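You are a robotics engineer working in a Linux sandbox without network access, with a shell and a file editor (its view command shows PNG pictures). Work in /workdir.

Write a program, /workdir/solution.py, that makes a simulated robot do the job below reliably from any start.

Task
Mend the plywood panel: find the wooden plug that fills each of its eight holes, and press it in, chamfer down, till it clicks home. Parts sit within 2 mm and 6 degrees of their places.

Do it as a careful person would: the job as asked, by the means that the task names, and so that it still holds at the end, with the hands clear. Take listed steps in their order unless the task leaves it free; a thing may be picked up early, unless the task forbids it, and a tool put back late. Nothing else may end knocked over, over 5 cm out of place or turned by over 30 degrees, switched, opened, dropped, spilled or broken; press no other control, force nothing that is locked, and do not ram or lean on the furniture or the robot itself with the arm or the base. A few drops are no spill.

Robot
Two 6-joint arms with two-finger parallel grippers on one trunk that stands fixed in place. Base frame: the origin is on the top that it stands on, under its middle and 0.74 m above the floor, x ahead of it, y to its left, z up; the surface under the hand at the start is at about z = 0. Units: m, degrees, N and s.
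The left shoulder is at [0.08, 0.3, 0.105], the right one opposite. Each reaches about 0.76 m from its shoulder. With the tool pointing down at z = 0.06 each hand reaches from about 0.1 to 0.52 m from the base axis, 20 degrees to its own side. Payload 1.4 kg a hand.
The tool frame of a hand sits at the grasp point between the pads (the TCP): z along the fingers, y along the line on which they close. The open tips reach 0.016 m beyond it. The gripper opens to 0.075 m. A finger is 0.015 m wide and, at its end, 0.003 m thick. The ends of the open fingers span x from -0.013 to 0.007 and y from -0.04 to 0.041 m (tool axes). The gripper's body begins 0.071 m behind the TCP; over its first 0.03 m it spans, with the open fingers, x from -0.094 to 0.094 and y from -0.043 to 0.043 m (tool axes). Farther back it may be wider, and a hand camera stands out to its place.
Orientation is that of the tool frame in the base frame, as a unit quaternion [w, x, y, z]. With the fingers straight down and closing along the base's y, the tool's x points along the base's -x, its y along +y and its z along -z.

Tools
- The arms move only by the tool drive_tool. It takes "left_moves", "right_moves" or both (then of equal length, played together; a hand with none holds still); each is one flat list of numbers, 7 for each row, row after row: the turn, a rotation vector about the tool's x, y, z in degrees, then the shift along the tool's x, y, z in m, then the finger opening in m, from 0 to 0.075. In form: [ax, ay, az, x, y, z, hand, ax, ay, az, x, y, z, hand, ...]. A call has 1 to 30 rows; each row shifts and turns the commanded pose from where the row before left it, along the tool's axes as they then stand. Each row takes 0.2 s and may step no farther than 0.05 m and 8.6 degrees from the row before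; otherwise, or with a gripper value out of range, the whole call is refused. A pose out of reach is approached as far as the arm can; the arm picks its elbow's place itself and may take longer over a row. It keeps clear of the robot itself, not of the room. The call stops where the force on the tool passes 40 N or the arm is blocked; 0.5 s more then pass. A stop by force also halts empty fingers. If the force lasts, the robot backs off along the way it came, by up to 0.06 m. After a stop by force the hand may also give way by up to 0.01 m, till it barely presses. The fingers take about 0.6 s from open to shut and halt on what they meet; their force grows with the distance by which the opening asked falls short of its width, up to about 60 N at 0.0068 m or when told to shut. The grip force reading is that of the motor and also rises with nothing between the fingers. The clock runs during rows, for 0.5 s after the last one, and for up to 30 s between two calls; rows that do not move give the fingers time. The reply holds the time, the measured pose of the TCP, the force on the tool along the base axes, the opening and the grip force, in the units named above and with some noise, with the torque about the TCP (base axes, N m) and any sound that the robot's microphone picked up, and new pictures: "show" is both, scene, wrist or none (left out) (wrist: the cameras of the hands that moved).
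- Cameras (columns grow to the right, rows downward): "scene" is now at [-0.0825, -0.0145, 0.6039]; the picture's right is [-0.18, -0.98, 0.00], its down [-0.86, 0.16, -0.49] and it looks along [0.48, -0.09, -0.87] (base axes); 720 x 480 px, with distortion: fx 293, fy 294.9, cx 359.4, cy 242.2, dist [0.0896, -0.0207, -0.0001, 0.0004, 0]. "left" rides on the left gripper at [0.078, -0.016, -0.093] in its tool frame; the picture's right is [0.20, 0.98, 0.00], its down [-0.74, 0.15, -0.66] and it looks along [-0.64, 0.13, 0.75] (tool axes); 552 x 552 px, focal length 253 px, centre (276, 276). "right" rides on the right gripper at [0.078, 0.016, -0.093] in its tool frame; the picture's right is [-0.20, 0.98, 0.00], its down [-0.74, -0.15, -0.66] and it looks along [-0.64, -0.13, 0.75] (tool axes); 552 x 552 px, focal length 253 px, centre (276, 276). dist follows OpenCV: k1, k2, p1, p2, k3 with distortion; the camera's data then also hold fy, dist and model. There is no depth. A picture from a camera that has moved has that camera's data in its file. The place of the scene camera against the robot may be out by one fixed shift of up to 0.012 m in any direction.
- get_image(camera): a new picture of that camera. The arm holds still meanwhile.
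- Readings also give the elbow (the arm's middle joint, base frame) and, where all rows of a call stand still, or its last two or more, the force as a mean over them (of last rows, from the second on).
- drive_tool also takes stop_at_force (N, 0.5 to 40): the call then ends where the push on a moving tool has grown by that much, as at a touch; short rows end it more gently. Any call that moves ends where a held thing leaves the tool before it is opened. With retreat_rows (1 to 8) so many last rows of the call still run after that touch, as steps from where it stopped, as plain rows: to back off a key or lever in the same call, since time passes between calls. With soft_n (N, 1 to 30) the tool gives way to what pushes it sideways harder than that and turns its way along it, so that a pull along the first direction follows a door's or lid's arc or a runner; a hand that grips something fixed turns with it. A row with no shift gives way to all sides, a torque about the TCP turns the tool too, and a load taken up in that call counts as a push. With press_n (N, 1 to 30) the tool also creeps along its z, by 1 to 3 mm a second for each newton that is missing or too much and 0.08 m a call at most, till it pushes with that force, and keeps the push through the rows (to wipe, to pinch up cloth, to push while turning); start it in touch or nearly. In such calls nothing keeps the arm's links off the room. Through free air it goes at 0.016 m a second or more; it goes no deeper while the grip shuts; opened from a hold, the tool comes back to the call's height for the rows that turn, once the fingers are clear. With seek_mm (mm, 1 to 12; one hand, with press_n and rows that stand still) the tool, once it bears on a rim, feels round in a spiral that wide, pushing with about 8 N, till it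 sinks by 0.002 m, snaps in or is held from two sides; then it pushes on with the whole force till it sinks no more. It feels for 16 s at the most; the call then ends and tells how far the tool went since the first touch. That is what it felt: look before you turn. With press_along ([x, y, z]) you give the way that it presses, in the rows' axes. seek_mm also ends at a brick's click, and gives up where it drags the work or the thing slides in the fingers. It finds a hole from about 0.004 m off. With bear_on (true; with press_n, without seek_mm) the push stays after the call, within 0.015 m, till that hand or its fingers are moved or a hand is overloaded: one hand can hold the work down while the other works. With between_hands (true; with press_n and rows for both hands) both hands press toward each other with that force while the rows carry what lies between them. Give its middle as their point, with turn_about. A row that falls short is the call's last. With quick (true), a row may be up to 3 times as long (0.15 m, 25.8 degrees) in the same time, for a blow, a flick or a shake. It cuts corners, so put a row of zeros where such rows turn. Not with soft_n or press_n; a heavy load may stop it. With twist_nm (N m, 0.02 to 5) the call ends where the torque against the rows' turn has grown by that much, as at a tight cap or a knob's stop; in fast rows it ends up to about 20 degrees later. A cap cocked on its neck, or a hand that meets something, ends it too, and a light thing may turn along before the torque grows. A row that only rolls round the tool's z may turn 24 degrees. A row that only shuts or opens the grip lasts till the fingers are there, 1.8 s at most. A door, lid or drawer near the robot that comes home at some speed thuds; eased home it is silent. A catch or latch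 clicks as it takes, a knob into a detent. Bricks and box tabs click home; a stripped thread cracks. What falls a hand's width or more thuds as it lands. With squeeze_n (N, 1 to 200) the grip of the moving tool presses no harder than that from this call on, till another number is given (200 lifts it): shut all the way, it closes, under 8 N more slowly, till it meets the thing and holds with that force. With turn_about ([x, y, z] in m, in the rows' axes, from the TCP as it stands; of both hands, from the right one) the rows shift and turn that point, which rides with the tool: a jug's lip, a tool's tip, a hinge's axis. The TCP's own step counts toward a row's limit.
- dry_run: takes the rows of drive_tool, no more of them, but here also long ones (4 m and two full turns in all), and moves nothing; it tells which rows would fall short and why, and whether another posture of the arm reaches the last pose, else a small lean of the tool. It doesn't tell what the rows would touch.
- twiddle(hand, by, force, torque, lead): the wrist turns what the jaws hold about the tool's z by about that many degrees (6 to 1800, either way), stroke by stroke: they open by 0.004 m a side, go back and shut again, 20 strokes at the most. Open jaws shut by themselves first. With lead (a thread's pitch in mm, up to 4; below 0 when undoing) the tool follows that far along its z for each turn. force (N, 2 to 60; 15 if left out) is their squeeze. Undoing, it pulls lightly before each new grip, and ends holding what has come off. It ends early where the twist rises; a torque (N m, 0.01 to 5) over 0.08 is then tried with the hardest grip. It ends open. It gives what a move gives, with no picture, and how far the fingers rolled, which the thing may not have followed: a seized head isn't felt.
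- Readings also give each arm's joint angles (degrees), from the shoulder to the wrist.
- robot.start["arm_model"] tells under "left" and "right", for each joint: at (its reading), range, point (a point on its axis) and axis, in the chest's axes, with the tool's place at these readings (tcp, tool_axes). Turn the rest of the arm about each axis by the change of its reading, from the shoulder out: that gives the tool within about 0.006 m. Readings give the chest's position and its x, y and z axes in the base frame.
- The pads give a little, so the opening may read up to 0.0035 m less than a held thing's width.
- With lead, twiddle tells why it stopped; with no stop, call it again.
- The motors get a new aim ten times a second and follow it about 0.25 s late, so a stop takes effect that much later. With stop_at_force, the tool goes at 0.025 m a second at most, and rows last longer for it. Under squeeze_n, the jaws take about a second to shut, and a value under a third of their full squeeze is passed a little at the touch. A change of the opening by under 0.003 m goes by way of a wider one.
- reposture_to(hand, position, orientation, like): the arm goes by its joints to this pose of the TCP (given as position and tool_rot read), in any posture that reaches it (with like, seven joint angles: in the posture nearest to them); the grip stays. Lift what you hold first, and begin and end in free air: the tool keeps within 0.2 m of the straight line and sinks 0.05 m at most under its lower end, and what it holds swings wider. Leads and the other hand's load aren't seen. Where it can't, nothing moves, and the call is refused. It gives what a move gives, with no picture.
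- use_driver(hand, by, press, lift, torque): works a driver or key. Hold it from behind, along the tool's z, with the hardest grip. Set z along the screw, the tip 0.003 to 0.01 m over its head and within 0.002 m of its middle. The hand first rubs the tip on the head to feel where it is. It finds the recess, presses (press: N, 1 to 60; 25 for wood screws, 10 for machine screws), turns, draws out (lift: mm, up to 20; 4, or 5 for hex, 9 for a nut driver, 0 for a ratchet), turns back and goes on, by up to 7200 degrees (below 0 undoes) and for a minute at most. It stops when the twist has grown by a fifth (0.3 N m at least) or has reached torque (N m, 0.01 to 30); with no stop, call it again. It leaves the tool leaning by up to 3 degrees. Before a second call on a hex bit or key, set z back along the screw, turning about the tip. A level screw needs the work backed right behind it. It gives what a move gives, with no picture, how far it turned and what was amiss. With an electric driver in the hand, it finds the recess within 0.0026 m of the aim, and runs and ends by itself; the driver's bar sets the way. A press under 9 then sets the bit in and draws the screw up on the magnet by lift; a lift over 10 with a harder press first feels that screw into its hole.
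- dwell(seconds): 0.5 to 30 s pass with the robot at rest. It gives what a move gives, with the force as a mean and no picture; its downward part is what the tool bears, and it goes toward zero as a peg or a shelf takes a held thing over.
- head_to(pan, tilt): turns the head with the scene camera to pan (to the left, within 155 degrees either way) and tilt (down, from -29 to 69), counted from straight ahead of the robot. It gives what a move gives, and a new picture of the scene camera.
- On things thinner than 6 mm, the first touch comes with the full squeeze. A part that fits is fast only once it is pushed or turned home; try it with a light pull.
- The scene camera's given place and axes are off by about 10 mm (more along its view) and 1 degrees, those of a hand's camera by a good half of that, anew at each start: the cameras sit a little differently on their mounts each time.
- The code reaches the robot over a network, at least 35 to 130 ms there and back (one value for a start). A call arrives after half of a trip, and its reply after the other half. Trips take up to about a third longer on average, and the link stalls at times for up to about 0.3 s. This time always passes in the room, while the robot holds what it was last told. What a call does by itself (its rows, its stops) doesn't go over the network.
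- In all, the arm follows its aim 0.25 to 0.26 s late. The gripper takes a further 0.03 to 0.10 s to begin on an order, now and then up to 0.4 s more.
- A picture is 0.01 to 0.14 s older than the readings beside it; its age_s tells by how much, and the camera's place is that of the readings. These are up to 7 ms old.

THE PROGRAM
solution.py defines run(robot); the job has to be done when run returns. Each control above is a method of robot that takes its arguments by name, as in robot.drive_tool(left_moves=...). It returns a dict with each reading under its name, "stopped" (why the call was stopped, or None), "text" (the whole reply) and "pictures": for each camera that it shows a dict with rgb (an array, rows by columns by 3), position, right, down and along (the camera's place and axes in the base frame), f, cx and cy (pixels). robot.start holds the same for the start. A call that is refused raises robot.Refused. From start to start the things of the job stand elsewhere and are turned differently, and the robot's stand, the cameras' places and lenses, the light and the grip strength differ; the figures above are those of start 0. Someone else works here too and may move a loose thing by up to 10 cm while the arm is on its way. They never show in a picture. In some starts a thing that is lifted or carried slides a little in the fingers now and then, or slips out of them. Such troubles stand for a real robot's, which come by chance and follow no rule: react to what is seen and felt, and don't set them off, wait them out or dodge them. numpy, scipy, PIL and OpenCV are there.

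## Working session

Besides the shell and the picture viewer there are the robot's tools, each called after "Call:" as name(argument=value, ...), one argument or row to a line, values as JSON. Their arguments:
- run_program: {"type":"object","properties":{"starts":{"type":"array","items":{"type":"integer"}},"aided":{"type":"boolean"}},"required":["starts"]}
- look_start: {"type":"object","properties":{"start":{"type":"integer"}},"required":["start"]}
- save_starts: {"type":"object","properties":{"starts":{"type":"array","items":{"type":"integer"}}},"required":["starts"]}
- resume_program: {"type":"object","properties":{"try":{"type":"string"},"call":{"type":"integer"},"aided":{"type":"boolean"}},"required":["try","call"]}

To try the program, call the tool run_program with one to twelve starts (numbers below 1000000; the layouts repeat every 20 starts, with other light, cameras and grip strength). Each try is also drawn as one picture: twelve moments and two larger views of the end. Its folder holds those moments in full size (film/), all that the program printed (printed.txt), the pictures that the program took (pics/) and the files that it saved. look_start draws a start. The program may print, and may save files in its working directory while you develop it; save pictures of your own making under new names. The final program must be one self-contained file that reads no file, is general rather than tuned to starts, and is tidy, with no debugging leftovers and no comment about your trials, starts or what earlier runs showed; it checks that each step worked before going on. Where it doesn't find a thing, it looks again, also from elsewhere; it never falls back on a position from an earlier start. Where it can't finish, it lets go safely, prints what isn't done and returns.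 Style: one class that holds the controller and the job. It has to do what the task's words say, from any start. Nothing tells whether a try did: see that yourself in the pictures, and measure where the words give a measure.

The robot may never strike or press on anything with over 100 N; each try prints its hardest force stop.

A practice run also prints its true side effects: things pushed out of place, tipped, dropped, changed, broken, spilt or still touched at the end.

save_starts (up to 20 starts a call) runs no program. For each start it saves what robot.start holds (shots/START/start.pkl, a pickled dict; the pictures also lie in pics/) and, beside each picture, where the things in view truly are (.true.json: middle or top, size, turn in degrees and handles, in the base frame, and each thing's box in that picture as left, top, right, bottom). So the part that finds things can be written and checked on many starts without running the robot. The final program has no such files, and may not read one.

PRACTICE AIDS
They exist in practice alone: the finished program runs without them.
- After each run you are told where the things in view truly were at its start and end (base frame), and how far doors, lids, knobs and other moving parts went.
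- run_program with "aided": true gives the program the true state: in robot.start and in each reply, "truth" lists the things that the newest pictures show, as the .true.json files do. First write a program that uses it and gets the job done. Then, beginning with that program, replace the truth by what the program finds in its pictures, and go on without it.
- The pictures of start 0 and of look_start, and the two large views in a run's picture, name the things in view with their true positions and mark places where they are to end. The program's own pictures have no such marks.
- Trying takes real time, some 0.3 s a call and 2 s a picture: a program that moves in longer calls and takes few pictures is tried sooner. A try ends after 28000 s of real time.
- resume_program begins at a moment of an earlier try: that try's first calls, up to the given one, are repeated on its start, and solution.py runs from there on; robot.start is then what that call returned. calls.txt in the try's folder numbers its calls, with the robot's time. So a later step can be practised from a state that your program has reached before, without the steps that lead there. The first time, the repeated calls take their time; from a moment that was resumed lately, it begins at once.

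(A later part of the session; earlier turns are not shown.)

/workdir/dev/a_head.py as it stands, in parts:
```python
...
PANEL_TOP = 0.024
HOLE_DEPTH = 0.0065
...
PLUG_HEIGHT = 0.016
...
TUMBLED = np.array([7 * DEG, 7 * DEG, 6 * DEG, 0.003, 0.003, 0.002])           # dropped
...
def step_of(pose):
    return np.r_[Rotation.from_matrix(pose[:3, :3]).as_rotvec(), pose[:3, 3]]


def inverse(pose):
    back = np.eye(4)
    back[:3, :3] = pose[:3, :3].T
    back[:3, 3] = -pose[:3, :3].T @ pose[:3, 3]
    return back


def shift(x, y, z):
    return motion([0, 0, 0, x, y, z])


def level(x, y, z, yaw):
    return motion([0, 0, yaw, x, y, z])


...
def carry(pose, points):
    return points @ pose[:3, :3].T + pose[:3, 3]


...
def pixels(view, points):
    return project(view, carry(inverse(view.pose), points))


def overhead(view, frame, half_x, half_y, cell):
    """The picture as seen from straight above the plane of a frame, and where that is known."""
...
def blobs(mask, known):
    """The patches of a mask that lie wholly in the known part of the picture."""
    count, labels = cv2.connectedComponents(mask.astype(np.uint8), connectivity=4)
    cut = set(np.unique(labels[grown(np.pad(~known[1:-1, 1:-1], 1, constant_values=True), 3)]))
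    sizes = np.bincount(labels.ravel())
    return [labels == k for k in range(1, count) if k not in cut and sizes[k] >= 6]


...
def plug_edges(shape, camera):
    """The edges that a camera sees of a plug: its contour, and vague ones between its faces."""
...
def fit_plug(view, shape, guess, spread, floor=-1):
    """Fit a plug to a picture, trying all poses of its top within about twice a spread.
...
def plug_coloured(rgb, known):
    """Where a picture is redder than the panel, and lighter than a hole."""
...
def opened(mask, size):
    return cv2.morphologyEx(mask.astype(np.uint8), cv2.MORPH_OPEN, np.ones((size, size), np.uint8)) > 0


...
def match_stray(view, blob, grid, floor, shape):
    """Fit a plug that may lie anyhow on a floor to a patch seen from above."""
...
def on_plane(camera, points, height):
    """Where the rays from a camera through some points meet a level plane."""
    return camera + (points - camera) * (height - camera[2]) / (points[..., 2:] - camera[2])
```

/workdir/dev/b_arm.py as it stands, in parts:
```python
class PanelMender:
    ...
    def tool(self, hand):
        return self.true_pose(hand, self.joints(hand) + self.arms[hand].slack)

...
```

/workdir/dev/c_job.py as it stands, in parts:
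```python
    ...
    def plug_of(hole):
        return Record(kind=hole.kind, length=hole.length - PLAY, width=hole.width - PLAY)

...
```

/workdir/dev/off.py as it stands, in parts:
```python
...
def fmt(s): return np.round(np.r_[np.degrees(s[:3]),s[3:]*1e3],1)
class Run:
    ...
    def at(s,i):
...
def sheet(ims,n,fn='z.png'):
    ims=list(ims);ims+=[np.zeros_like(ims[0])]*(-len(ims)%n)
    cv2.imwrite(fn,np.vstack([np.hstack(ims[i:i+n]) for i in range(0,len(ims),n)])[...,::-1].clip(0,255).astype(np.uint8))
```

```bash
cd /workdir && cat dev/off.py | head -70; sed -n 250,342p dev/c_job.py
```

```text
import pickle,sys,types,glob
g={'__name__':'sol'}
exec(compile(''.join(open(f).read() for f in ['dev/a_head.py','dev/b_arm.py']+sorted(glob.glob('dev/c_*.py'))),'sol','exec'),g)
globals().update({k:v for k,v in g.items() if k!='__name__'});G=g
np.set_printoptions(precision=4,suppress=True,linewidth=200)
def fmt(s): return np.round(np.r_[np.degrees(s[:3]),s[3:]*1e3],1)
class Run:
    def __init__(s,name):
        d=glob.glob(f'runs/{name}*')[0];s.L=pickle.load(open(d+'/log.pkl','rb'));s.S=pickle.load(open(d+'/states.pkl','rb'))
    def at(s,i):
        import copy
        m=PanelMender.__new__(PanelMender);vars(m).update(copy.deepcopy(s.S[max(k for k in s.S if k<=i)]))
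        m.reading=next(r for n,k,r in s.L[i::-1] if 'time' in r)
        n,k,r=s.L[i];v=None
        for h,a in m.arms.items():
            if not hasattr(a,'slack'): a.slack=np.zeros(6);a.motors=m.joints(h)
        if not hasattr(s,'gains'):
            st=dict(s.L[0][2]);st['pictures']={c:{**p,'rgb':cv2.imdecode(p['rgb'],1)} for c,p in st['pictures'].items()}
            s.gains=PanelMender(Record(start=st)).gains if 'arm_model' in st else m.gains
        m.gains=s.gains
        if n=='get_image':
            r=dict(r);r['pictures']={c:{**p,'rgb':cv2.imdecode(p['rgb'],1)} for c,p in r['pictures'].items()};v=m.view_of(k['camera'],r)
        return m,v
    def looks(s): return [i for i,(n,k,r) in enumerate(s.L) if n=='get_image' and k['camera']!='scene']
def crop(v,pose,shape,S=4,H=60,W=45):
    pts,_=plug_edges(shape,(inverse(pose)@v.pose)[:3,3]);uv=pixels(v,carry(pose,pts));c=np.clip(uv.mean(0).astype(int),[W,H],[552-W,552-H])
    im=cv2.resize(v.rgb[c[1]-H:c[1]+H,c[0]-W:c[0]+W],None,fx=S,fy=S,interpolation=cv2.INTER_CUBIC).clip(0,255).astype(np.uint8).copy()
    for u in uv: cv2.circle(im,tuple(np.round((u-c+[W,H]+0.5)*S-0.5).astype(int)),1,(0,255,0),-1)
    return im
def sheet(ims,n,fn='z.png'):
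    ims=list(ims);ims+=[np.zeros_like(ims[0])]*(-len(ims)%n)
    cv2.imwrite(fn,np.vstack([np.hstack(ims[i:i+n]) for i in range(0,len(ims),n)])[...,::-1].clip(0,255).astype(np.uint8))
        self.drive(hand, [], opening=gap, rest=3)
        return miss

    @staticmethod
    def toppling(hole, side):
        """Where, in the tool's frame, a plug held on its side falls flat when it is set down leaning."""
        foot = shift(0, -side * PLUG_HEIGHT / 2, TIP[2] - BITE - 0.002 + hole.width)
        lean = motion([side * 50 * DEG, 0, 0, 0, 0, 0])
        return foot @ lean @ shift(0, -side * hole.width / 2, -PLUG_HEIGHT) @ DOWN

    def check_hold(self):
        if self.held and (self.reading[self.working + "_opening"] < self.held.span / 2
                          or "left the tool" in (self.reading["stopped"] or "")):
            hole, self.held = self.held.hole, None
            hole.last, hole.stray, hole.fallen = self.tool(self.working)[:2, 3], True, True
            raise RuntimeError("a plug slipped out of the fingers")

    def see_grip(self, view, spread):
        """Measure how the held plug sits: as expected, unless the picture shows that it has slid."""
        shape, expected = self.plug_of(self.held.hole), view.tool @ self.held.grip
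        fit = fit_plug(view, shape, expected, spread)
        self.trace('grip', step_of(inverse(expected) @ fit.pose), round(fit.support, 2))
        if fit.support < 0.8:
            slid = fit_plug(self.without_holes(view), shape, expected, SLID)
            self.trace('   slid', step_of(inverse(expected) @ slid.pose), round(slid.support, 2))
            if slid.support > max(fit.support + 0.1, 0.85):
                fit = slid
        self.held.slid |= fit.support < 0.7 or abs(step_of(inverse(expected) @ fit.pose)[1]) > 3 * DEG
        if fit.support > 0.6:
            self.held.grip = inverse(view.tool) @ fit.pose

    def release(self, hand):
        """Ease off, open the fingers and draw them back."""
        held, plug = self.held, self.tool(hand) @ self.held.grip
        self.drive(hand, [shift(0, 0, -0.001) @ self.read_pose(hand)], rest=2)
        self.held, held.hole.plug, held.hole.last, held.hole.stray = None, plug, plug[:2, 3], held.slid
        self.withdraw(hand, held.span + 0.016, (0.007, 0.014))

    def withdraw(self, hand, opening, steps):
        self.drive(hand, [], opening=opening, rest=3)
        self.drive(hand, [self.arms[hand].aim @ shift(0, 0, -step) for step in steps])

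    def can_turn_over(self):
        return (self.working == "right" and "left" in self.hands and self.held.span == self.held.hole.width
                and self.posture("right", OFFER @ inverse(self.held.grip)) is not None)

    def turn_over(self):
        """Pass the held plug from the right hand to the left, which takes it by its other end."""
        held = self.held
        held.hole.failures -= 1
        self.rise("right", 0.15)
        self.move("right", OFFER @ inverse(held.grip))
        try:
            held.grip = self.take_offered(self.tool("right") @ held.grip @ OVER)
            held.origin, held.slid, self.working = level(0.3, 0, PLUG_HEIGHT, 0), True, "left"
            held.hole.failures, held.hole.fallen = 0, True
        finally:
            self.drive("left", [], rest=2, squeeze_n=200)
            empty = "left" if self.working == "right" else "right"
            self.withdraw(empty, OPEN, (0.01, 0.025, 0.04, 0.055))
            self.park(empty)
        self.see_grip(self.look("left"), SNUG)

    def take_offered(self, plug):
        """Close the left hand gently on the free end of the offered plug; gives the grip."""
        grip = shift(0, 0, TIP[2] - 0.004) @ DOWN
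        for back in (0.08, 0.05, 0.035):
            self.move("left", plug @ inverse(grip) @ shift(0, 0, -back), opening=OPEN)
            fit = match_offered(self.look("left"), self.plug_of(self.held.hole), plug)
            self.trace('offered', step_of(inverse(plug) @ fit.pose), round(fit.support, 2))
            plug[:3, 3] = fit.pose[:3, 3] if fit.support > 0.6 else plug[:3, 3]
        if fit.support <= 0.6:
            raise RuntimeError("the left hand does not see the plug that it is to take")
        self.land("left", plug @ inverse(grip), (0.026, 0.018, 0.011, 0.006), plug[:3, 2])
        for _ in range(4):
            self.land("left", plug @ inverse(grip), (0.003, 0.001, 0, 0), plug[:3, 2])
            self.trace('take', step_of(grip @ inverse(plug) @ self.tool("left")))
            miss = self.grip("left", self.held.span, 0.002, squeeze_n=25)
            if not miss:
                return shift(0, 0, -0.002) @ grip
            # Too wide is on the other hand's fingertips, too narrow is short of the plug.
            plug = plug @ shift(0, 0, 0.0025 * np.sign(miss))
        raise RuntimeError("the left hand could not take the plug")

    def hover_over(self, hand, goal):
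        """An upright pose from which the tool comes down to a goal, or None."""
        point = carry(goal, np.array([0, 0, -0.01])) + [0, 0, max(0.02, TRAVEL - 0.01 - goal[2, 3])]
        return self.upright(hand, point, yaw_of(goal @ DOWN))

    def put_down(self, hand, plug):
        """Set the held plug down at a pose."""
        goal = plug @ inverse(self.held.grip)
        self.travel(hand, self.hover_over(hand, goal))
```

```bash
cd /workdir && cat dev/a_head.py
```

```text
"""Mend the plywood panel: find the plug for each hole and press it home.

The hand cameras map the panel's holes, and the same pictures calibrate both arms. Each plug is
told by its outline. One that lies too far is first set down nearer; then the right hand puts it in
its hole and presses till the click is heard. A plug that has been moved or dropped is looked for.
"""

import re
from itertools import groupby, product
from types import SimpleNamespace as Record

import cv2
import numpy as np
from scipy.ndimage import gaussian_filter1d, map_coordinates
from scipy.optimize import least_squares
from scipy.spatial.transform import Rotation

# The parts (m).
HOLE_COUNT = 8
PANEL = Record(kind="board", length=0.44, width=0.24)
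PANEL_TOP = 0.024
HOLE_DEPTH = 0.0065
PLAY = 0.0007            # by so much a hole looks larger than its plug
PLUG_HEIGHT = 0.016
CHAMFER = 0.0024
BOAT_END = 0.0043        # width of a boat's blunt ends
TRAY_FLOOR = 0.004
TRIES = 24               # how often one plug is picked up at the most

# The hands (tool frame, m); a finger's y counts from its pad.
HANDS = ("left", "right")
JOINTS = [0, 1, 3, 4, 5, 6]
OPEN = 0.075
TIP = np.array([0.0062, 0.0015, 0.016])
FINGER = 1e-3 * np.array([[7, 0, 16], [7, 3, 16], [-4, 0, 16], [-4, 3, 16], [-12, 0, 6],
                          [-52, 0, -44], [13, 0, -65], [13, 22, -55], [-45, 22, -50]])
BODY_ROW = 395           # below this row a hand camera shows only the gripper and the far room
UP = np.array([0.0, 0.0, 1.0])
DOWN = np.diag([-1.0, 1.0, -1.0, 1.0])
BITE = 0.007             # how far the fingertips reach down a plug's side
TRAVEL = 0.075           # height of the tool at which a held plug clears the table's things

# Where the right hand offers a plug to the left, with the plug's lower end to the left.
OFFER = np.array([[-1, 0, 0, 0.33], [0, 0, -1, -0.036], [0, -1, 0, 0.17], [0, 0, 0, 1]])
OVER = np.array([[1, 0, 0, 0], [0, -1, 0, 0], [0, 0, -1, -PLUG_HEIGHT], [0, 0, 0, 1]])

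# From where each hand looks at the panel: x and y from its middle, height, roll and lean.
STATIONS = {
    "right": [(0.03, 0, 0.15, 0, 6), (0.02, 0.09, 0.13, 70, 0), (-0.05, 0.12, 0.09, 80, 0),
              (0.07, 0.13, 0.08, 60, 0), (0.1, 0.06, 0.12, 0, 25), (-0.04, 0, 0.10, 0, -10),
              (0.08, -0.1, 0.08, 0, 0), (0.05, -0.12, 0.17, -60, 20), (-0.04, -0.12, 0.08, -80, 0),
              (0.03, 0, 0.09, -90, 0)],
    "left": [(-0.02, 0.2, 0.14, -20, 15), (0.04, 0.2, 0.09, -50, 15), (-0.1, 0.17, 0.08, 20, 0),
             (-0.06, 0.14, 0.12, 50, 25), (0.06, 0.26, 0.13, -80, 5), (0.0, 0.12, 0.10, -15, 30)]}
ANEW = np.array([-0.01, -0.02, 0.01, 8, 3])      # how the stations change for another attempt

# How far an arm may differ from its model: joint zeros, sag of the joints per metre of lever,
# and turn and shift of its foot and of its camera.
DEG = np.pi / 180
ARM_SPREAD = np.r_[np.full(6, 3 * DEG), np.array([0.01, 2, 3, 10, 6, 0.01]) * DEG,
                   0.3 * DEG, 2 * DEG, 0.01 * DEG, 0.012, 0.012, 0.008,
                   np.full(3, 0.6 * DEG), np.full(3, 0.008)]
ELBOW, STRETCHED = 52 * DEG, 42 * DEG      # the least bend of the elbow: by choice, and at need
BACKLASH = np.array([0.11, 0.02, 0.02, 0.05, 0.02, 0]) * DEG     # to either side, in each joint
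ARM_NOISE = np.repeat([0.13 * DEG, 0.0004], 3)     # what no such model explains
ON_SPOT = np.repeat([0.01 * DEG, 0.0002], 3)       # how far a hole may be from its mapped place
# How far the panel may be from its expected pose (turn and shift).
IN_PLACE = np.array([0.2 * DEG, 0.2 * DEG, 0.5 * DEG, 0.003, 0.003, 0.001])
MOVED = np.array([0.3 * DEG, 0.3 * DEG, 3 * DEG, 0.02, 0.02, 0.001])
# How far a plug may be from its expected pose (turn and shift in its own frame).
STEADY = np.array([0.05 * DEG, 0.1 * DEG, 0.5 * DEG, 0.0004, 0.0003, 0.0002])   # as last seen
SNUG = np.array([0.05 * DEG, 0.1 * DEG, 1.5 * DEG, 0.002, 0.0007, 0.0012])      # just gripped
SLID = np.array([0.05 * DEG, 7 * DEG, 1.5 * DEG, 0.005, 0.0007, 0.003])         # slid in the fingers
LOOSE = np.array([3 * DEG, 5 * DEG, 1 * DEG, 0.002, 0.0015, 0.002])            # let go in its hole
OFFERED = np.array([2 * DEG, 2 * DEG, 2 * DEG, 0.002, 0.002, 0.003])           # in the other hand
TUMBLED = np.array([7 * DEG, 7 * DEG, 6 * DEG, 0.003, 0.003, 0.002])           # dropped


# ---------------------------------------------------------------- poses and outlines

def motion(step):
    """The pose made of a rotation vector and a shift."""
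    pose = np.eye(4)
    pose[:3, :3] = cv2.Rodrigues(np.array(step[:3], float))[0]
    pose[:3, 3] = step[3:]
    return pose


def step_of(pose):
    return np.r_[Rotation.from_matrix(pose[:3, :3]).as_rotvec(), pose[:3, 3]]


def inverse(pose):
    back = np.eye(4)
    back[:3, :3] = pose[:3, :3].T
    back[:3, 3] = -pose[:3, :3].T @ pose[:3, 3]
    return back


def shift(x, y, z):
    return motion([0, 0, 0, x, y, z])


def level(x, y, z, yaw):
    return motion([0, 0, yaw, x, y, z])


def yaw_of(pose):
    return np.arctan2(pose[1, 0], pose[0, 0])


def wrap(angle, period=2 * np.pi):
    return (angle + period / 2) % period - period / 2


def tilt_of(pose):
    return np.arccos(np.clip(pose[2, 2], -1, 1))


def carry(pose, points):
    return points @ pose[:3, :3].T + pose[:3, 3]


def outline(shape, count=72):
    """Points round a shape in its own plane, with their outward normals."""
    half, side = shape.length / 2, shape.width / 2
    along = 1 - (np.arange(count // 2) + 0.5) * 4 / count
    if shape.kind == "board":
        points = np.r_[np.c_[np.full(len(along), half), -along * side],
                       np.c_[along * half, np.full(len(along), side)]]
        normals = np.repeat(np.eye(2), len(along), axis=0)
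    elif shape.kind == "boat":
        bulge = side - BOAT_END / 2
        radius = (half ** 2 + bulge ** 2) / (2 * bulge)
        sines = along[1:-1] * half / radius
        normals = np.c_[sines, np.sqrt(1 - sines ** 2)]
        end = np.c_[np.full(5, half), np.linspace(-0.25, 0.25, 5) * BOAT_END]
        points = np.r_[radius * normals + [0, side - radius], end]
        normals = np.r_[normals, np.tile([1, 0], (5, 1))]
    else:
        straight = along[1::3] if shape.kind == "oval" else along[:0]
        angles = np.pi * ((np.arange(len(along) - len(straight)) + 0.5)
                          / (len(along) - len(straight)) - 0.5)
        normals = np.r_[np.c_[np.cos(angles), np.sin(angles)], np.tile([0, 1], (len(straight), 1))]
        points = side * normals + np.outer(np.r_[np.ones(len(angles)), straight], [half - side, 0])
    return (np.pad(np.r_[points, -points], ((0, 0), (0, 1))),
            np.pad(np.r_[normals, -normals], ((0, 0), (0, 1))))


def placed(shape, pose):
    """Points round a shape at a pose, with their tangents, anticlockwise."""
    points, normals = outline(shape)
    return carry(pose, points), np.cross(UP, normals) @ pose[:3, :3].T


# ---------------------------------------------------------------- pictures

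def project(view, points):
    """Pixels of points given in the camera's frame."""
    ray = points[:, :2] / np.maximum(points[:, 2:], 1e-3)
    r2 = np.minimum((ray ** 2).sum(1, keepdims=True), 3.0)
    return ray * (1 + view.bend[0] * r2 + view.bend[1] * r2 ** 2) * view.focal + view.centre


def pixels(view, points):
    return project(view, carry(inverse(view.pose), points))


def overhead(view, frame, half_x, half_y, cell):
    """The picture as seen from straight above the plane of a frame, and where that is known."""
    xs, ys = np.meshgrid(np.arange(-half_x, half_x, cell), np.arange(-half_y, half_y, cell))
    uv = pixels(view, carry(frame, np.c_[xs.ravel(), ys.ravel(), np.zeros(xs.size)]))
    uv = np.clip(uv, -9, 4000).reshape(*xs.shape, 2).astype(np.float32)
    known = cv2.remap(view.clear, uv, None, cv2.INTER_NEAREST) > 0
    return cv2.remap(view.rgb, uv, None, cv2.INTER_LINEAR), known, np.dstack([xs, ys])


def woody(rgb):
    """Where a picture has the warm colour of wood, lit or shaded."""
    red, blue = rgb[..., 0], rgb[..., 2]
    return (red - blue > 0.17 * red + 9) | ((red > 225) & (red > blue))


def bluish(rgb):
    """Where a picture has the colour of the table."""
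    return rgb[..., 2] - rgb[..., 0] > 0.1 * (rgb[..., 2] + rgb[..., 0])


def lit_wood(rgb, known):
    wood = woody(rgb) & known
    return wood & (rgb[..., 0] > 0.6 * np.percentile(rgb[..., 0][wood], 80)) if wood.any() else wood


def blobs(mask, known):
    """The patches of a mask that lie wholly in the known part of the picture."""
    count, labels = cv2.connectedComponents(mask.astype(np.uint8), connectivity=4)
    cut = set(np.unique(labels[grown(np.pad(~known[1:-1, 1:-1], 1, constant_values=True), 3)]))
    sizes = np.bincount(labels.ravel())
    return [labels == k for k in range(1, count) if k not in cut and sizes[k] >= 6]


def spread_of(points):
    """Middle, direction, length and width of a patch of points."""
    middle = points.mean(0)
    axis = np.linalg.eigh(np.cov(points.T))[1][:, 1]
    return (middle, wrap(np.arctan2(axis[1], axis[0]), np.pi),
            np.ptp(points @ axis), np.ptp(points @ [-axis[1], axis[0]]))


def crossings(view, pose, points, tangents, reach):
    """The lines of pixels that cross an outline at a pose in the camera's frame, from the inside."""
    inside = carry(pose, points)
    uv = project(view, inside)
    along = project(view, carry(pose, points + 1e-4 * tangents)) - uv
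    across = np.c_[-along[:, 1], along[:, 0]] / (np.hypot(*along.T)[:, None] + 1e-12)
    steps = np.arange(-reach - 2, reach + 2.01, 0.25)
    track = (uv[:, None] + steps[None, :, None] * across[:, None]).T[::-1]
    clear = map_coordinates(view.clear, track, order=0).T > 0
    red, blue = (map_coordinates(view.rgb[..., k], track, order=1, mode="nearest").T for k in (0, 2))
    # A blurred edge is symmetric only in linear light.
    top = np.maximum(red, blue).max(1, keepdims=True) + 1
    red, blue = (0.6 * top * (side / top) ** 2.2 for side in (red, blue))
    return Record(uv=uv, across=across, steps=steps, red=red, blue=blue,
                  seen=(inside[:, 2] > 0.03) & clear[:, np.abs(steps) <= 1.5].all(1),
                  usable=clear & np.roll(clear, 4, 1) & np.roll(clear, -4, 1) & (np.abs(steps) <= reach))


def summits(lines, slope):
    return lines.usable & (slope >= np.roll(slope, 1, 1)) & (slope > np.roll(slope, -1, 1))


def edges_at(lines, slope, chosen):
    """The pixels of the chosen summits of a slope, to a fraction of a step."""
    chosen = np.clip(chosen, 1, len(lines.steps) - 2)
    before, at, after = (slope[np.arange(len(chosen)), chosen + k] for k in (-1, 0, 1))
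    offset = lines.steps[chosen] + 0.125 * (before - after) / np.minimum(before - 2 * at + after, -1e-6)
    return lines.uv + offset[:, None] * lines.across


def rim_edges(lines):
    """On each line, the last step up to bright wood: the pixels, and which lines have one."""
    slope = 4 * gaussian_filter1d(lines.red, max(2.5, (lines.steps[-1] - 2) / 3), axis=1, order=1)
    steepest = (slope * lines.usable).max(1, keepdims=True)
    peaks = summits(lines, slope) & (slope > np.maximum(0.45 * steepest, 4))
    last = len(lines.steps) - 1 - np.argmax(peaks[:, ::-1], 1)
    return edges_at(lines, slope, last), lines.seen & peaks.any(1)


def any_edges(lines):
    """On each line, the clearest near step in brightness or colour, whichever way it goes."""
    red, blue = (4 * gaussian_filter1d(side, 2.5, axis=1, order=1) for side in (lines.red, lines.blue))
    slope = np.hypot(red, red - blue)
    merit = summits(lines, slope) * (slope > 4) * np.sqrt(slope) / (1 + (lines.steps / 1.5) ** 2)
    return edges_at(lines, slope, merit.argmax(1)), lines.seen & (merit.max(1) > 0)


def fit_outline(view, guess, points, tangents, spread, reaches, edges=rim_edges, start=np.zeros(6)):
    """Fit an outline to the picture's edges, from a guess of its pose that holds to a spread.

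    Poses are in the camera's frame, and a short tangent marks a vague edge. Gives the pose, the
    information that the picture holds about it, and the share of the outline that lies on an edge.
    """
    step, prior = start, np.diag(1 / np.asarray(spread) ** 2)
    for reach in reaches:
        lines = crossings(view, guess @ motion(step), points, tangents, reach)
        edge, found = edges(lines)
        edge, used = edge[found], points[found]
        across = (lines.across * np.linalg.norm(tangents, axis=1, keepdims=True))[found]
        for _ in range(4):
            pose = guess @ motion(step)
            inside = carry(pose, used)
            miss = ((project(view, inside) - edge) * across).sum(1)
            pull = across * view.focal / inside[:, 2:]
            pull = np.c_[pull, -(pull * inside[:, :2]).sum(1) / inside[:, 2]] @ pose[:3, :3]
            jacobian = np.c_[np.cross(used, pull), pull]
            weighted = jacobian.T / ((reach / 4) ** 2 + miss ** 2)
            information = weighted @ jacobian
            change = np.linalg.solve(information + prior, -weighted @ miss - prior @ step)
            step = step_of(motion(step) @ motion(change))
    return Record(pose=guess @ motion(step), information=information, seen=int(lines.seen.sum()),
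                  support=(np.abs(miss) < 0.8).sum() / max(lines.seen.sum(), 1))


def rim_points(hole, views, reach):
    """Points of a hole's rim on the panel, as pictures show them: x, y and pixels to the metre."""
    rim = []
    for view in views:
        edge, found = rim_edges(crossings(view, view.fit.pose, *placed(hole, hole.pose), reach))
        camera = inverse(view.fit.pose)
        rays = np.c_[(edge[found] - view.centre) / view.focal, np.ones(found.sum())] @ camera[:3, :3].T
        depth = -camera[2, 3] / rays[:, 2:]
        rim.append(np.c_[camera[:2, 3] + rays[:, :2] * depth, view.focal[0] / depth])
    return np.concatenate(rim)


def fit_shape(hole, rim, reach):
    """The hole of the same kind that fits some rim points best, and how many of them lie on it."""
    def shaped(x):
        if hole.kind == "round":
            x = [x[0], x[1], 0, x[4], x[4]]
        return Record(kind=hole.kind, pose=level(x[0], x[1], 0, x[2]), length=x[3], width=x[4])

    def misses(x):
        shape = shaped(x)
        points, tangents = placed(shape, shape.pose)
        nearest = ((rim[:, None, :2] - points[:, :2]) ** 2).sum(2).argmin(1)
        return np.cross(rim * [1, 1, 0] - points[nearest], tangents[nearest])[:, 2] * rim[:, 2]

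    if len(rim) < 20:
        return hole, 0
    fit = least_squares(misses, np.r_[hole.pose[:2, 3], yaw_of(hole.pose), hole.length, hole.width],
                        loss="cauchy", f_scale=reach / 5, x_scale=[1, 1, 30, 1, 1], max_nfev=12)
    return shaped(fit.x), np.sum(1 / (1 + fit.fun ** 2))


def plug_rings(shape):
    """The rims of a plug's top, of the foot of its wall and of its chamfered end."""
    points, normals = outline(shape)
    return points, points - (PLUG_HEIGHT - CHAMFER) * UP, points - CHAMFER * normals - PLUG_HEIGHT * UP


def plug_edges(shape, camera):
    """The edges that a camera sees of a plug: its contour, and vague ones between its faces."""
    points, normals = outline(shape)
    faces, edges = [UP, normals, (normals - UP) / np.sqrt(2), -UP], []
    for ring, above, below in zip(plug_rings(shape), faces, faces[1:]):
        rays = (camera - ring) / np.linalg.norm(camera - ring, axis=1, keepdims=True)
        less, more = np.sort([(rays * above).sum(1), (rays * below).sum(1)], axis=0)
        contour, crease = (less < -0.02) & (more > 0.1), (less > 0.1) & (more > 0.4)
        edges += [(ring[contour], np.cross(UP, normals[contour])),
                  (ring[crease] - 0.0002 * normals[crease], 0.4 * np.cross(UP, normals[crease]))]
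    if abs(camera[2]) < np.hypot(*camera[:2]):
        bearings = wrap(np.arctan2(*(points - camera)[:, 1::-1].T) - np.arctan2(-camera[1], -camera[0]))
        for end in points[[bearings.argmin(), bearings.argmax()]]:
            edges.append((end - np.outer(np.linspace(0.002, 0.012, 6), UP), np.tile(UP, (6, 1))))
    return [np.concatenate(part) for part in zip(*edges)]


def fit_plug(view, shape, guess, spread, floor=-1):
    """Fit a plug to a picture, trying all poses of its top within about twice a spread.

    What lies below the floor is hidden in a hole.
    """
    points, tangents = plug_edges(shape, (inverse(guess) @ view.pose)[:3, 3])
    shown = carry(guess, points)[:, 2] > floor
    points, tangents, guess = points[shown], tangents[shown], inverse(view.pose) @ guess
    lines = crossings(view, guess, points, tangents, 2)
    red, blue = (cv2.GaussianBlur(view.rgb[..., k], None, 1.0) for k in (0, 2))
    slopes = np.dstack([*np.gradient(red)[::-1], *np.gradient(red - blue)[::-1]]) * view.clear[..., None]
    random, steps, width = np.random.default_rng(0), np.zeros((1, 6)), 1.0
    for count in (1500, 600, 300):
        steps = steps[random.integers(len(steps), size=count)] + width * random.normal(size=(count, 6))
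        turns = Rotation.from_rotvec(steps[:, :3] * spread[:3]).as_matrix()
        tried = points @ turns.transpose(0, 2, 1) + (steps[:, None, 3:] * spread[3:])
        uv = project(view, carry(guess, tried.reshape(-1, 3))).reshape(count, -1, 2)
        slope = cv2.remap(slopes, uv.astype(np.float32), None, cv2.INTER_LINEAR)
        slope = np.linalg.norm((slope.reshape(count, -1, 2, 2) * lines.across[:, None]).sum(3), axis=2)
        merit = (slope / (slope + 15)).sum(1) - 0.25 * (steps ** 2).sum(1)
        steps, width = steps[np.argsort(-merit)[:12]], width / 3
    fit = fit_outline(view, guess, points, tangents, spread, (2, 2, 2), any_edges, steps[0] * spread)
    fit.pose = view.pose @ fit.pose
    return fit


def fingertip(still, near):
    """The pixel at the top of a dark finger that reaches up into a window, or None."""
    u, v = np.round(near).astype(int)
    patch = cv2.resize(still[v - 30:v + 30, u - 30:u + 30], None, fx=4, fy=4)
    ground, finger = np.median(patch[:60]), np.percentile(patch[-40:], 10)
    labels = cv2.connectedComponents((patch < (ground + finger) / 2).astype(np.uint8))[1]
    low = labels[-1][labels[-1] > 0]
    if not len(low) or finger > 0.75 * ground:
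        return None
    rows, columns = np.nonzero(labels == np.bincount(low).argmax())
    if rows.min() < 8 or np.ptp(columns[rows < rows.min() + 24]) > 56:
        return None
    return np.array([u - 30 + (columns[rows < rows.min() + 6].mean() - 1.5) / 4,
                     v - 30 + (rows.min() - 2) / 4])


def fingertips(views, expected):
    """The pixels of both open fingertips, or None: they stay dark while the background changes."""
    def surest(still, near):
        found = [near + way for way in product((-18, 0, 18), repeat=2)]
        for _ in range(2):
            found = [tip for tip in (fingertip(still, start) for start in found) if tip is not None]
        return max(found, key=lambda tip: sum(np.hypot(*(tip - other)) < 1.5 for other in found),
                   default=np.full(2, np.nan))

    for share in (100, 80):
        still = np.percentile([view.rgb.max(2) for view in views], share, axis=0).astype(np.float32)
        tips = np.array([surest(still, near) for near in expected])
        apart, askew = np.abs(np.diff(tips - expected, axis=0)[0])
        if apart < 36 and askew < 10:
            return tips
    return None


def locate_panel(view, centre, half, yaws):
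    """The level pose at which the panel's shape best covers wood that has holes in it."""
    cell = 0.004
    rgb, known, grid = overhead(view, level(*centre, PANEL_TOP, 0), half, half, cell)
    wood = lit_wood(rgb, known)
    other = known & ~wood & (rgb[..., 2] > rgb[..., 0] + 8)
    score = wood.astype(np.float32) - other
    holes = np.zeros_like(score)
    for blob in blobs(~wood, known):
        if blob.sum() * cell ** 2 < 0.003 and rgb[blob].mean(0)[0] > rgb[blob].mean(0)[2]:
            holes += blob / blob.sum()
    span = np.arange(-70, 71) * cell
    best = None
    for yaw in yaws:
        u = np.abs(span[None] * np.cos(yaw) + span[:, None] * np.sin(yaw)) - PANEL.length / 2
        v = np.abs(span[:, None] * np.cos(yaw) - span[None] * np.sin(yaw)) - PANEL.width / 2
        inside, rim = np.maximum(u, v) < 0, np.maximum(u, v) < 0.03
        fit = cv2.filter2D(score, -1, (2.0 * inside - rim) / inside.sum(), borderType=0)
        count = cv2.filter2D(holes, -1, 1.0 * inside, borderType=0)
        fit = np.where(count > 0.9, fit + 0.1 * np.minimum(count, HOLE_COUNT), -1)
        at = np.unravel_index(fit.argmax(), fit.shape)
        if fit[at] > (0.3 if best is None else best[0]):
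            best = fit[at], level(*(centre + grid[at]), PANEL_TOP, yaw)
    return None if best is None else best[1]


def cover(grid, points):
    """The cells of an overhead grid that lie within the convex hull of some points."""
    cell = grid[0, 1, 0] - grid[0, 0, 0]
    corners = np.round((points[:, :2] - grid[0, 0, :2]) / cell * 16).astype(np.int32)
    mask = np.zeros(grid.shape[:2], np.uint8)
    return cv2.fillConvexPoly(mask, cv2.convexHull(corners), 1, shift=4) > 0


def match_plug(view, blob, grid, top, shape):
    """Fit a plug, lying flat with its top at some height, to a patch of wood seen from above."""
    patch, camera = grid[blob], view.pose[:3, 3]
    middle, yaw, _, _ = spread_of(patch)
    away = (middle - camera[:2]) / np.linalg.norm(middle - camera[:2])
    aside = np.array([-away[1], away[0]])
    pose = level(0, 0, top, yaw)
    rim = placed(shape, pose)[0][:, :2]
    pose[:2, 3] = (away * ((patch @ away).max() - (rim @ away).max())
                   + aside * ((patch @ aside).max() + (patch @ aside).min()) / 2)
    fit = fit_plug(view, shape, pose, np.array([0.3 * DEG, 0.3 * DEG, 6 * DEG, 0.002, 0.002, 0.0025]))
    rim = placed(shape, fit.pose)[0]
    foot = rim - [0, 0, PLUG_HEIGHT]
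    face = cover(grid, on_plane(camera, rim, top))
    whole = cover(grid, on_plane(camera, np.r_[rim, foot], top))
    misfit = ((face & ~blob).sum() + (blob & ~whole).sum()) / max(face.sum(), 1)
    return Record(pose=fit.pose, misfit=misfit, support=fit.support)


def plug_coloured(rgb, known):
    """Where a picture is redder than the panel, and lighter than a hole."""
    red, green = (cv2.GaussianBlur(rgb[..., k], None, 1.0) + 5 for k in (0, 1))
    hue, wood = np.log(red / green), woody(rgb) & known
    if not wood.any():
        return wood
    return wood & (hue > min(np.median(hue[wood]), 0.16) + 0.05) & (red > 0.42 * np.percentile(red[wood], 80))


def opened(mask, size):
    return cv2.morphologyEx(mask.astype(np.uint8), cv2.MORPH_OPEN, np.ones((size, size), np.uint8)) > 0


def grown(mask, size):
    return cv2.dilate(mask.astype(np.uint8), np.ones((size, size), np.uint8)) > 0


def clearance(mask):
    """How many cells lie between each cell and the edge of a mask."""
    return cv2.distanceTransform(np.pad(mask, 1).astype(np.uint8), cv2.DIST_L2, 5)[1:-1, 1:-1]


def silhouette(view, grid, shape, pose):
    """The cells of an overhead grid that a plug hides."""
    rings = carry(pose, np.concatenate(plug_rings(shape)))
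    return cover(grid, on_plane(view.pose[:3, 3], rings, grid[0, 0, 2]))


def match_stray(view, blob, grid, floor, shape):
    """Fit a plug that may lie anyhow on a floor to a patch seen from above."""
    def overlap(pose):
        hidden = silhouette(view, grid, shape, pose)
        return (hidden & blob).sum() / max((hidden | blob).sum(), 1)

    guesses, rings = [], np.concatenate(plug_rings(shape))
    for tip, yaw in product((0, 30, 60, 90), np.arange(0, 360, 15)):
        pose = level(0, 0, 0, yaw * DEG) @ motion([tip * DEG, 0, 0, 0, 0, 0]) @ shift(0, 0, PLUG_HEIGHT / 2)
        if tip or yaw < (15 if shape.kind == "round" else 180):
            height = floor - carry(pose, rings)[:, 2].min() - (0.003 if 0 < tip < 90 else 0)
            pose = shift(*on_plane(view.pose[:3, 3], grid[blob].mean(0), height)) @ pose
            guesses.append((tip, -overlap(pose), pose))
    guesses.sort(key=lambda guess: guess[:2])
    fits = [fit_plug(view, shape, pose, TUMBLED, PANEL_TOP if floor > TRAY_FLOOR else -1)
            for _, group in groupby(guesses, lambda guess: guess[0]) for _, _, pose in list(group)[:4]]
    for fit in fits:
        fit.overlap = overlap(fit.pose)
        fit.merit = fit.support + 0.5 * fit.overlap + 0.08 * (fit.pose[2, 2] > 0.97)
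    return max(fits, key=lambda fit: fit.merit)


def match_offered(view, shape, guess):
    """Fit a plug that the other hand holds out, starting from the nearest patch of wood."""
    expected = pixels(view, carry(guess, np.concatenate(plug_rings(shape)))).mean(0)
    middles = [np.argwhere(blob).mean(0)[::-1] for blob in blobs(opened(woody(view.rgb), 7), view.clear > 0)]
    guesses, depth = [guess], (inverse(view.pose) @ guess)[2, 3]
    for middle in middles:
        aside = (middle - expected) / view.focal * depth
        if np.linalg.norm(aside) < 0.025:
            guesses.append(shift(*view.pose[:3, :2] @ aside) @ guess)
    return max((fit_plug(view, shape, pose, OFFERED) for pose in guesses), key=lambda fit: fit.support)


def on_plane(camera, points, height):
    """Where the rays from a camera through some points meet a level plane."""
    return camera + (points - camera) * (height - camera[2]) / (points[..., 2:] - camera[2])
```

```bash
cd /workdir && cat > dev/t70.py <<'EOF'
exec(open('dev/off.py').read())
R=Run('033_start230')
ims=[]
for c in (114,117,132,134,136,162):
    m,v=R.at(c)
    if v is None: print(c,'none');continue
    hole=[h for h in m.holes if h.kind=='boat' and h.length<0.07][0]
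    seat=m.panel@hole.pose@shift(0,0,PLUG_HEIGHT-HOLE_DEPTH)
    pose=v.tool@m.held.grip if m.held else seat
    pts,_=plug_edges(m.plug_of(hole),(inverse(pose)@v.pose)[:3,3]);uv=pixels(v,carry(pose,pts));cc=np.clip(uv.mean(0).astype(int),[60,60],[492,492])
    ims.append(cv2.resize(v.rgb[cc[1]-60:cc[1]+60,cc[0]-60:cc[0]+60],None,fx=4,fy=4,interpolation=cv2.INTER_CUBIC))
sheet(ims,3)
EOF
python dev/t70.py
```

```text
(no output)
```

View /workdir/z.png

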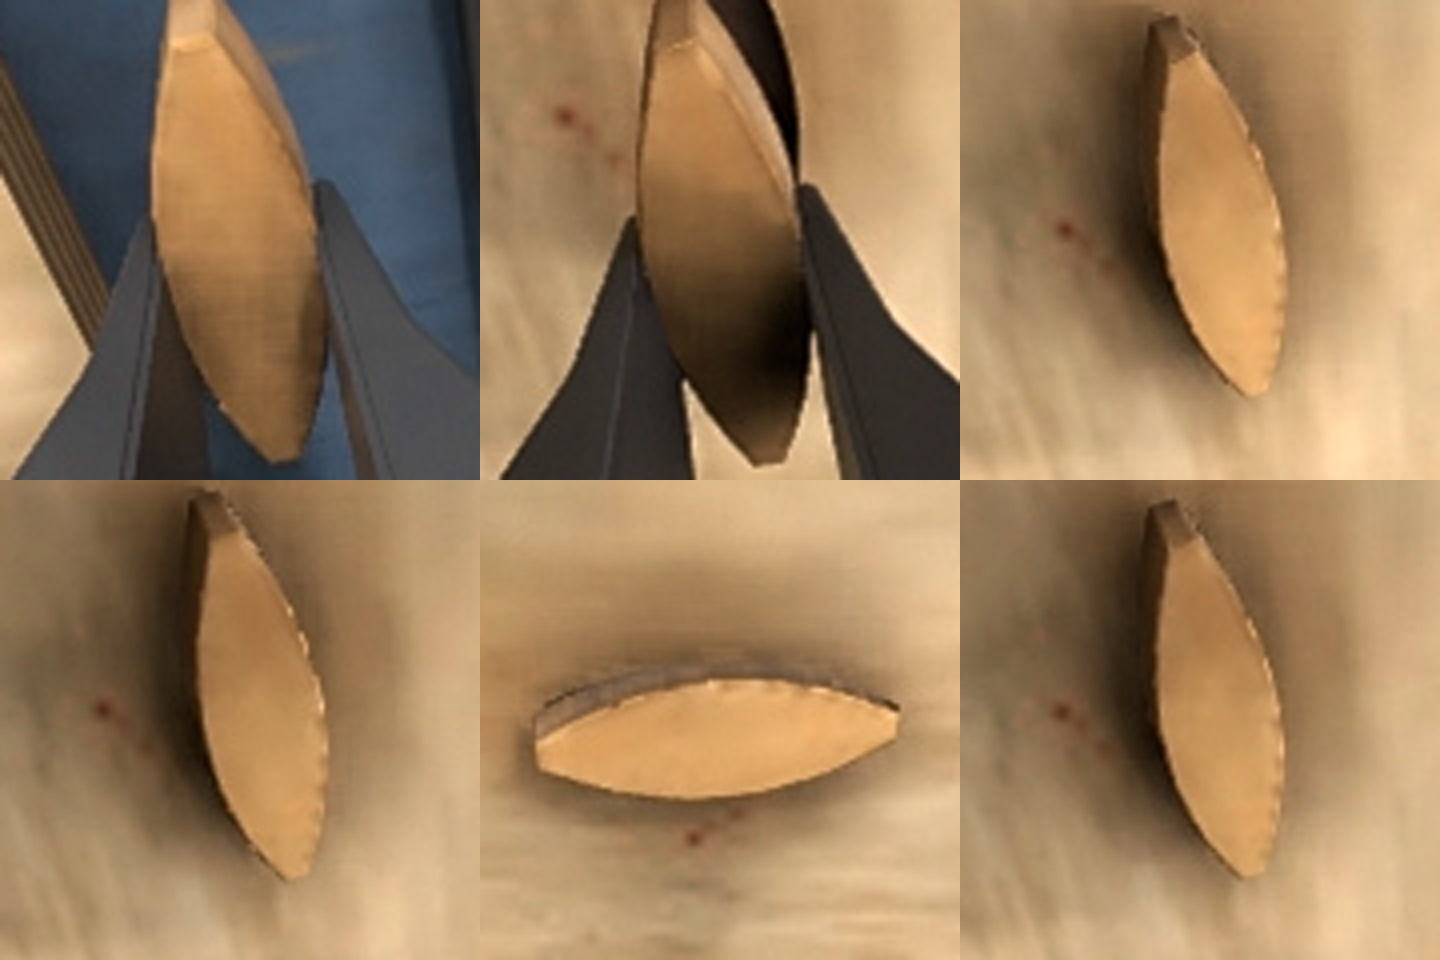

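```bash
cd /workdir && cat > dev/t71.py <<'EOF'
exec(open('dev/off.py').read())
R=Run('033_start230')
for c in (134,136,138,142,146,162):
    m,v=R.at(c)
    hole=[h for h in m.holes if h.kind=='boat' and h.length<0.07][0]
    seat=m.panel@hole.pose@shift(0,0,PLUG_HEIGHT-HOLE_DEPTH)
    near=seat[:2,3]
    rgb, known, grid = overhead(v, level(*near, PANEL_TOP, 0), 0.16, 0.16, 0.001)
    grid = np.dstack([grid + near, np.full(known.shape, PANEL_TOP)])
    mask, shape = plug_coloured(rgb, known), m.plug_of(hole)
    for blob in blobs(opened(mask, 7), np.ones_like(known)):
        mid=grid[blob].mean(0)
        if np.linalg.norm(mid[:2]-near)>0.04: continue
        p2=on_plane(v.pose[:3,3],mid,PANEL_TOP+PLUG_HEIGHT/2)
        print(c,'seat',seat[:3,3],'mid',mid-seat[:3,3],p2-seat[:3,3],blob.sum())
        for fl in (PANEL_TOP,PANEL_TOP-0.7*HOLE_DEPTH):
            f=match_stray(v,blob,grid,fl,shape);print('    ',round(fl,4),round(f.merit,2),round(f.support,2),round(f.overlap,2),fmt(step_of(inverse(seat)@f.pose)))
        f=fit_plug(v,shape,seat@shift(0,0,0.002),TUMBLED,PANEL_TOP);print('    seat',round(f.support,2),fmt(step_of(inverse(seat)@f.pose)))
EOF
python dev/t71.py; cat dev/t34.py
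```

```text
134 seat [ 0.2839 -0.2227  0.0335] mid [-0.0003 -0.0154 -0.0095] [-0.0003 -0.0182 -0.0015] 3299
     0.024 0.94 0.7 0.32 [ -5.9 -13.8 176.6   8.   -3.6   9.3]
     0.0195 1.02 0.8 0.29 [ -13.4   -3.1 -177.5    6.8   -2.3    2.8]
    seat 0.93 [10.5 -6.4  1.8 -0.  -2.6 -0.1]
136 seat [ 0.2839 -0.2227  0.0335] mid [ 0.0001 -0.0144 -0.0095] [-0.0037 -0.0147 -0.0015] 3542
     0.024 1.12 0.84 0.39 [   1.3    1.7 -176.6    3.9   -5.8    7.9]
     0.0195 1.24 0.99 0.34 [ -14.7   10.4 -169.3    2.7   -2.1    0.9]
    seat 0.99 [ 7.5 -7.2  1.8  1.2 -2.3  1.1]
138 seat [ 0.2839 -0.2227  0.0335] mid [ 0.0003 -0.0152 -0.0095] [ 0.0003 -0.0182 -0.0015] 3293
     0.024 0.88 0.72 0.31 [-13.6 -27.2 176.2   9.2  -3.2  11.6]
     0.0195 1.03 0.79 0.31 [  -9.2   -4.8 -178.4    6.1   -1.9    3. ]
    seat 0.95 [ 3.1 -6.   0.9 -0.4 -2.  -0.6]
142 seat [ 0.2839 -0.2227  0.0335] mid [-0.0029 -0.0184 -0.0095] [-0.0021 -0.0211 -0.0015] 2831
     0.024 0.83 0.6 0.3 [   7.2   -8.6 -166.6   15.     0.1    6.9]
     0.0195 0.9 0.67 0.3 [  -9.4   -1.9 -171.2   10.1   -0.9    3.3]
    seat 0.96 [11.2 -7.3  2.4 -0.6 -2.6  0.1]
142 seat [ 0.2839 -0.2227  0.0335] mid [ 0.0213  0.0036 -0.0095] [ 0.0209 -0.0002 -0.0015] 244
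     0.024 0.67 0.58 0.18 [ 90.9 -15.1 -13.6   4.8   8.   -1.6]
     0.0195 0.72 0.56 0.17 [  14.   -15.5 -177.2   -0.8   14.    -0.1]
    seat 0.96 [11.2 -7.3  2.4 -0.6 -2.6  0.1]
146 seat [ 0.2839 -0.2227  0.0335] mid [-0.0005 -0.0145 -0.0095] [-0.0005 -0.0176 -0.0015] 3126
     0.024 0.91 0.66 0.34 [ -2.7 -13.1 177.5   7.9  -3.2   8.7]
     0.0195 1.07 0.83 0.32 [-12.7  -7.2 176.3   6.   -2.7   5.1]
    seat 0.88 [-2.7 -6.3  0.1 -0.5 -1.9 -0.9]
146 seat [ 0.2839 -0.2227  0.0335] mid [ 0.02   -0.0145 -0.0095] [ 0.019  -0.0176 -0.0015] 56
     0.024 0.77 0.66 0.05 [ -0.9   4.3 173.1  13.6  11.5   6.6]
     0.0195 0.7 0.6 0.05 [  1.6  17.7 171.4  15.9  13.5   0.4]
    seat 0.88 [-2.7 -6.3  0.1 -0.5 -1.9 -0.9]
162 seat [ 0.2839 -0.2227  0.0335] mid [ 0.0002 -0.0139 -0.0095] [ 0.0003 -0.017  -0.0015] 3281
     0.024 0.91 0.67 0.32 [ -3.9 -11.6 177.6   7.   -3.3   8.3]
     0.0195 1.08 0.85 0.31 [  -8.8   -5.8 -177.6    6.3   -1.9    3.4]
    seat 0.98 [-3.3 -6.4  0.1 -0.3 -2.1 -0.2]
exec(open('dev/off.py').read())
import time
T=pickle.load(open('dev/data025b.pkl','rb'));Rs={};ims=[]
for run,c,tag,hi,cen,tilt,yaw in T:
    R=Rs.setdefault(run,None) or Run(run);Rs[run]=R
    m,v=R.at(c);hole=m.holes[hi];hole.last=cen[:2]+[0.01,-0.01];t0=time.time()
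    for h in m.holes:
        if h.filled: h.plug=m.panel@h.pose@shift(0,0,PLUG_HEIGHT-HOLE_DEPTH)
    F=m.spot_stray(v,hole);out=[]
    for f in F[:2]:
        e=carry(f.pose,np.array([0,0,-.008]))-cen
        out.append('s%.2f o%.2f m%.2f tilt%3.0f err %s'%(f.support,f.overlap,f.merit,np.degrees(np.arccos(f.pose[2,2])),np.round(e*1e3).astype(int)))
    print(run[-2:],c,tag,hole.kind[0],round(hole.length*1e3),'t',tilt,'|',' | '.join(out))
    if F: ims.append(crop(v,F[0].pose,m.plug_of(hole),S=2,H=55,W=45))
sheet(ims,9)
```

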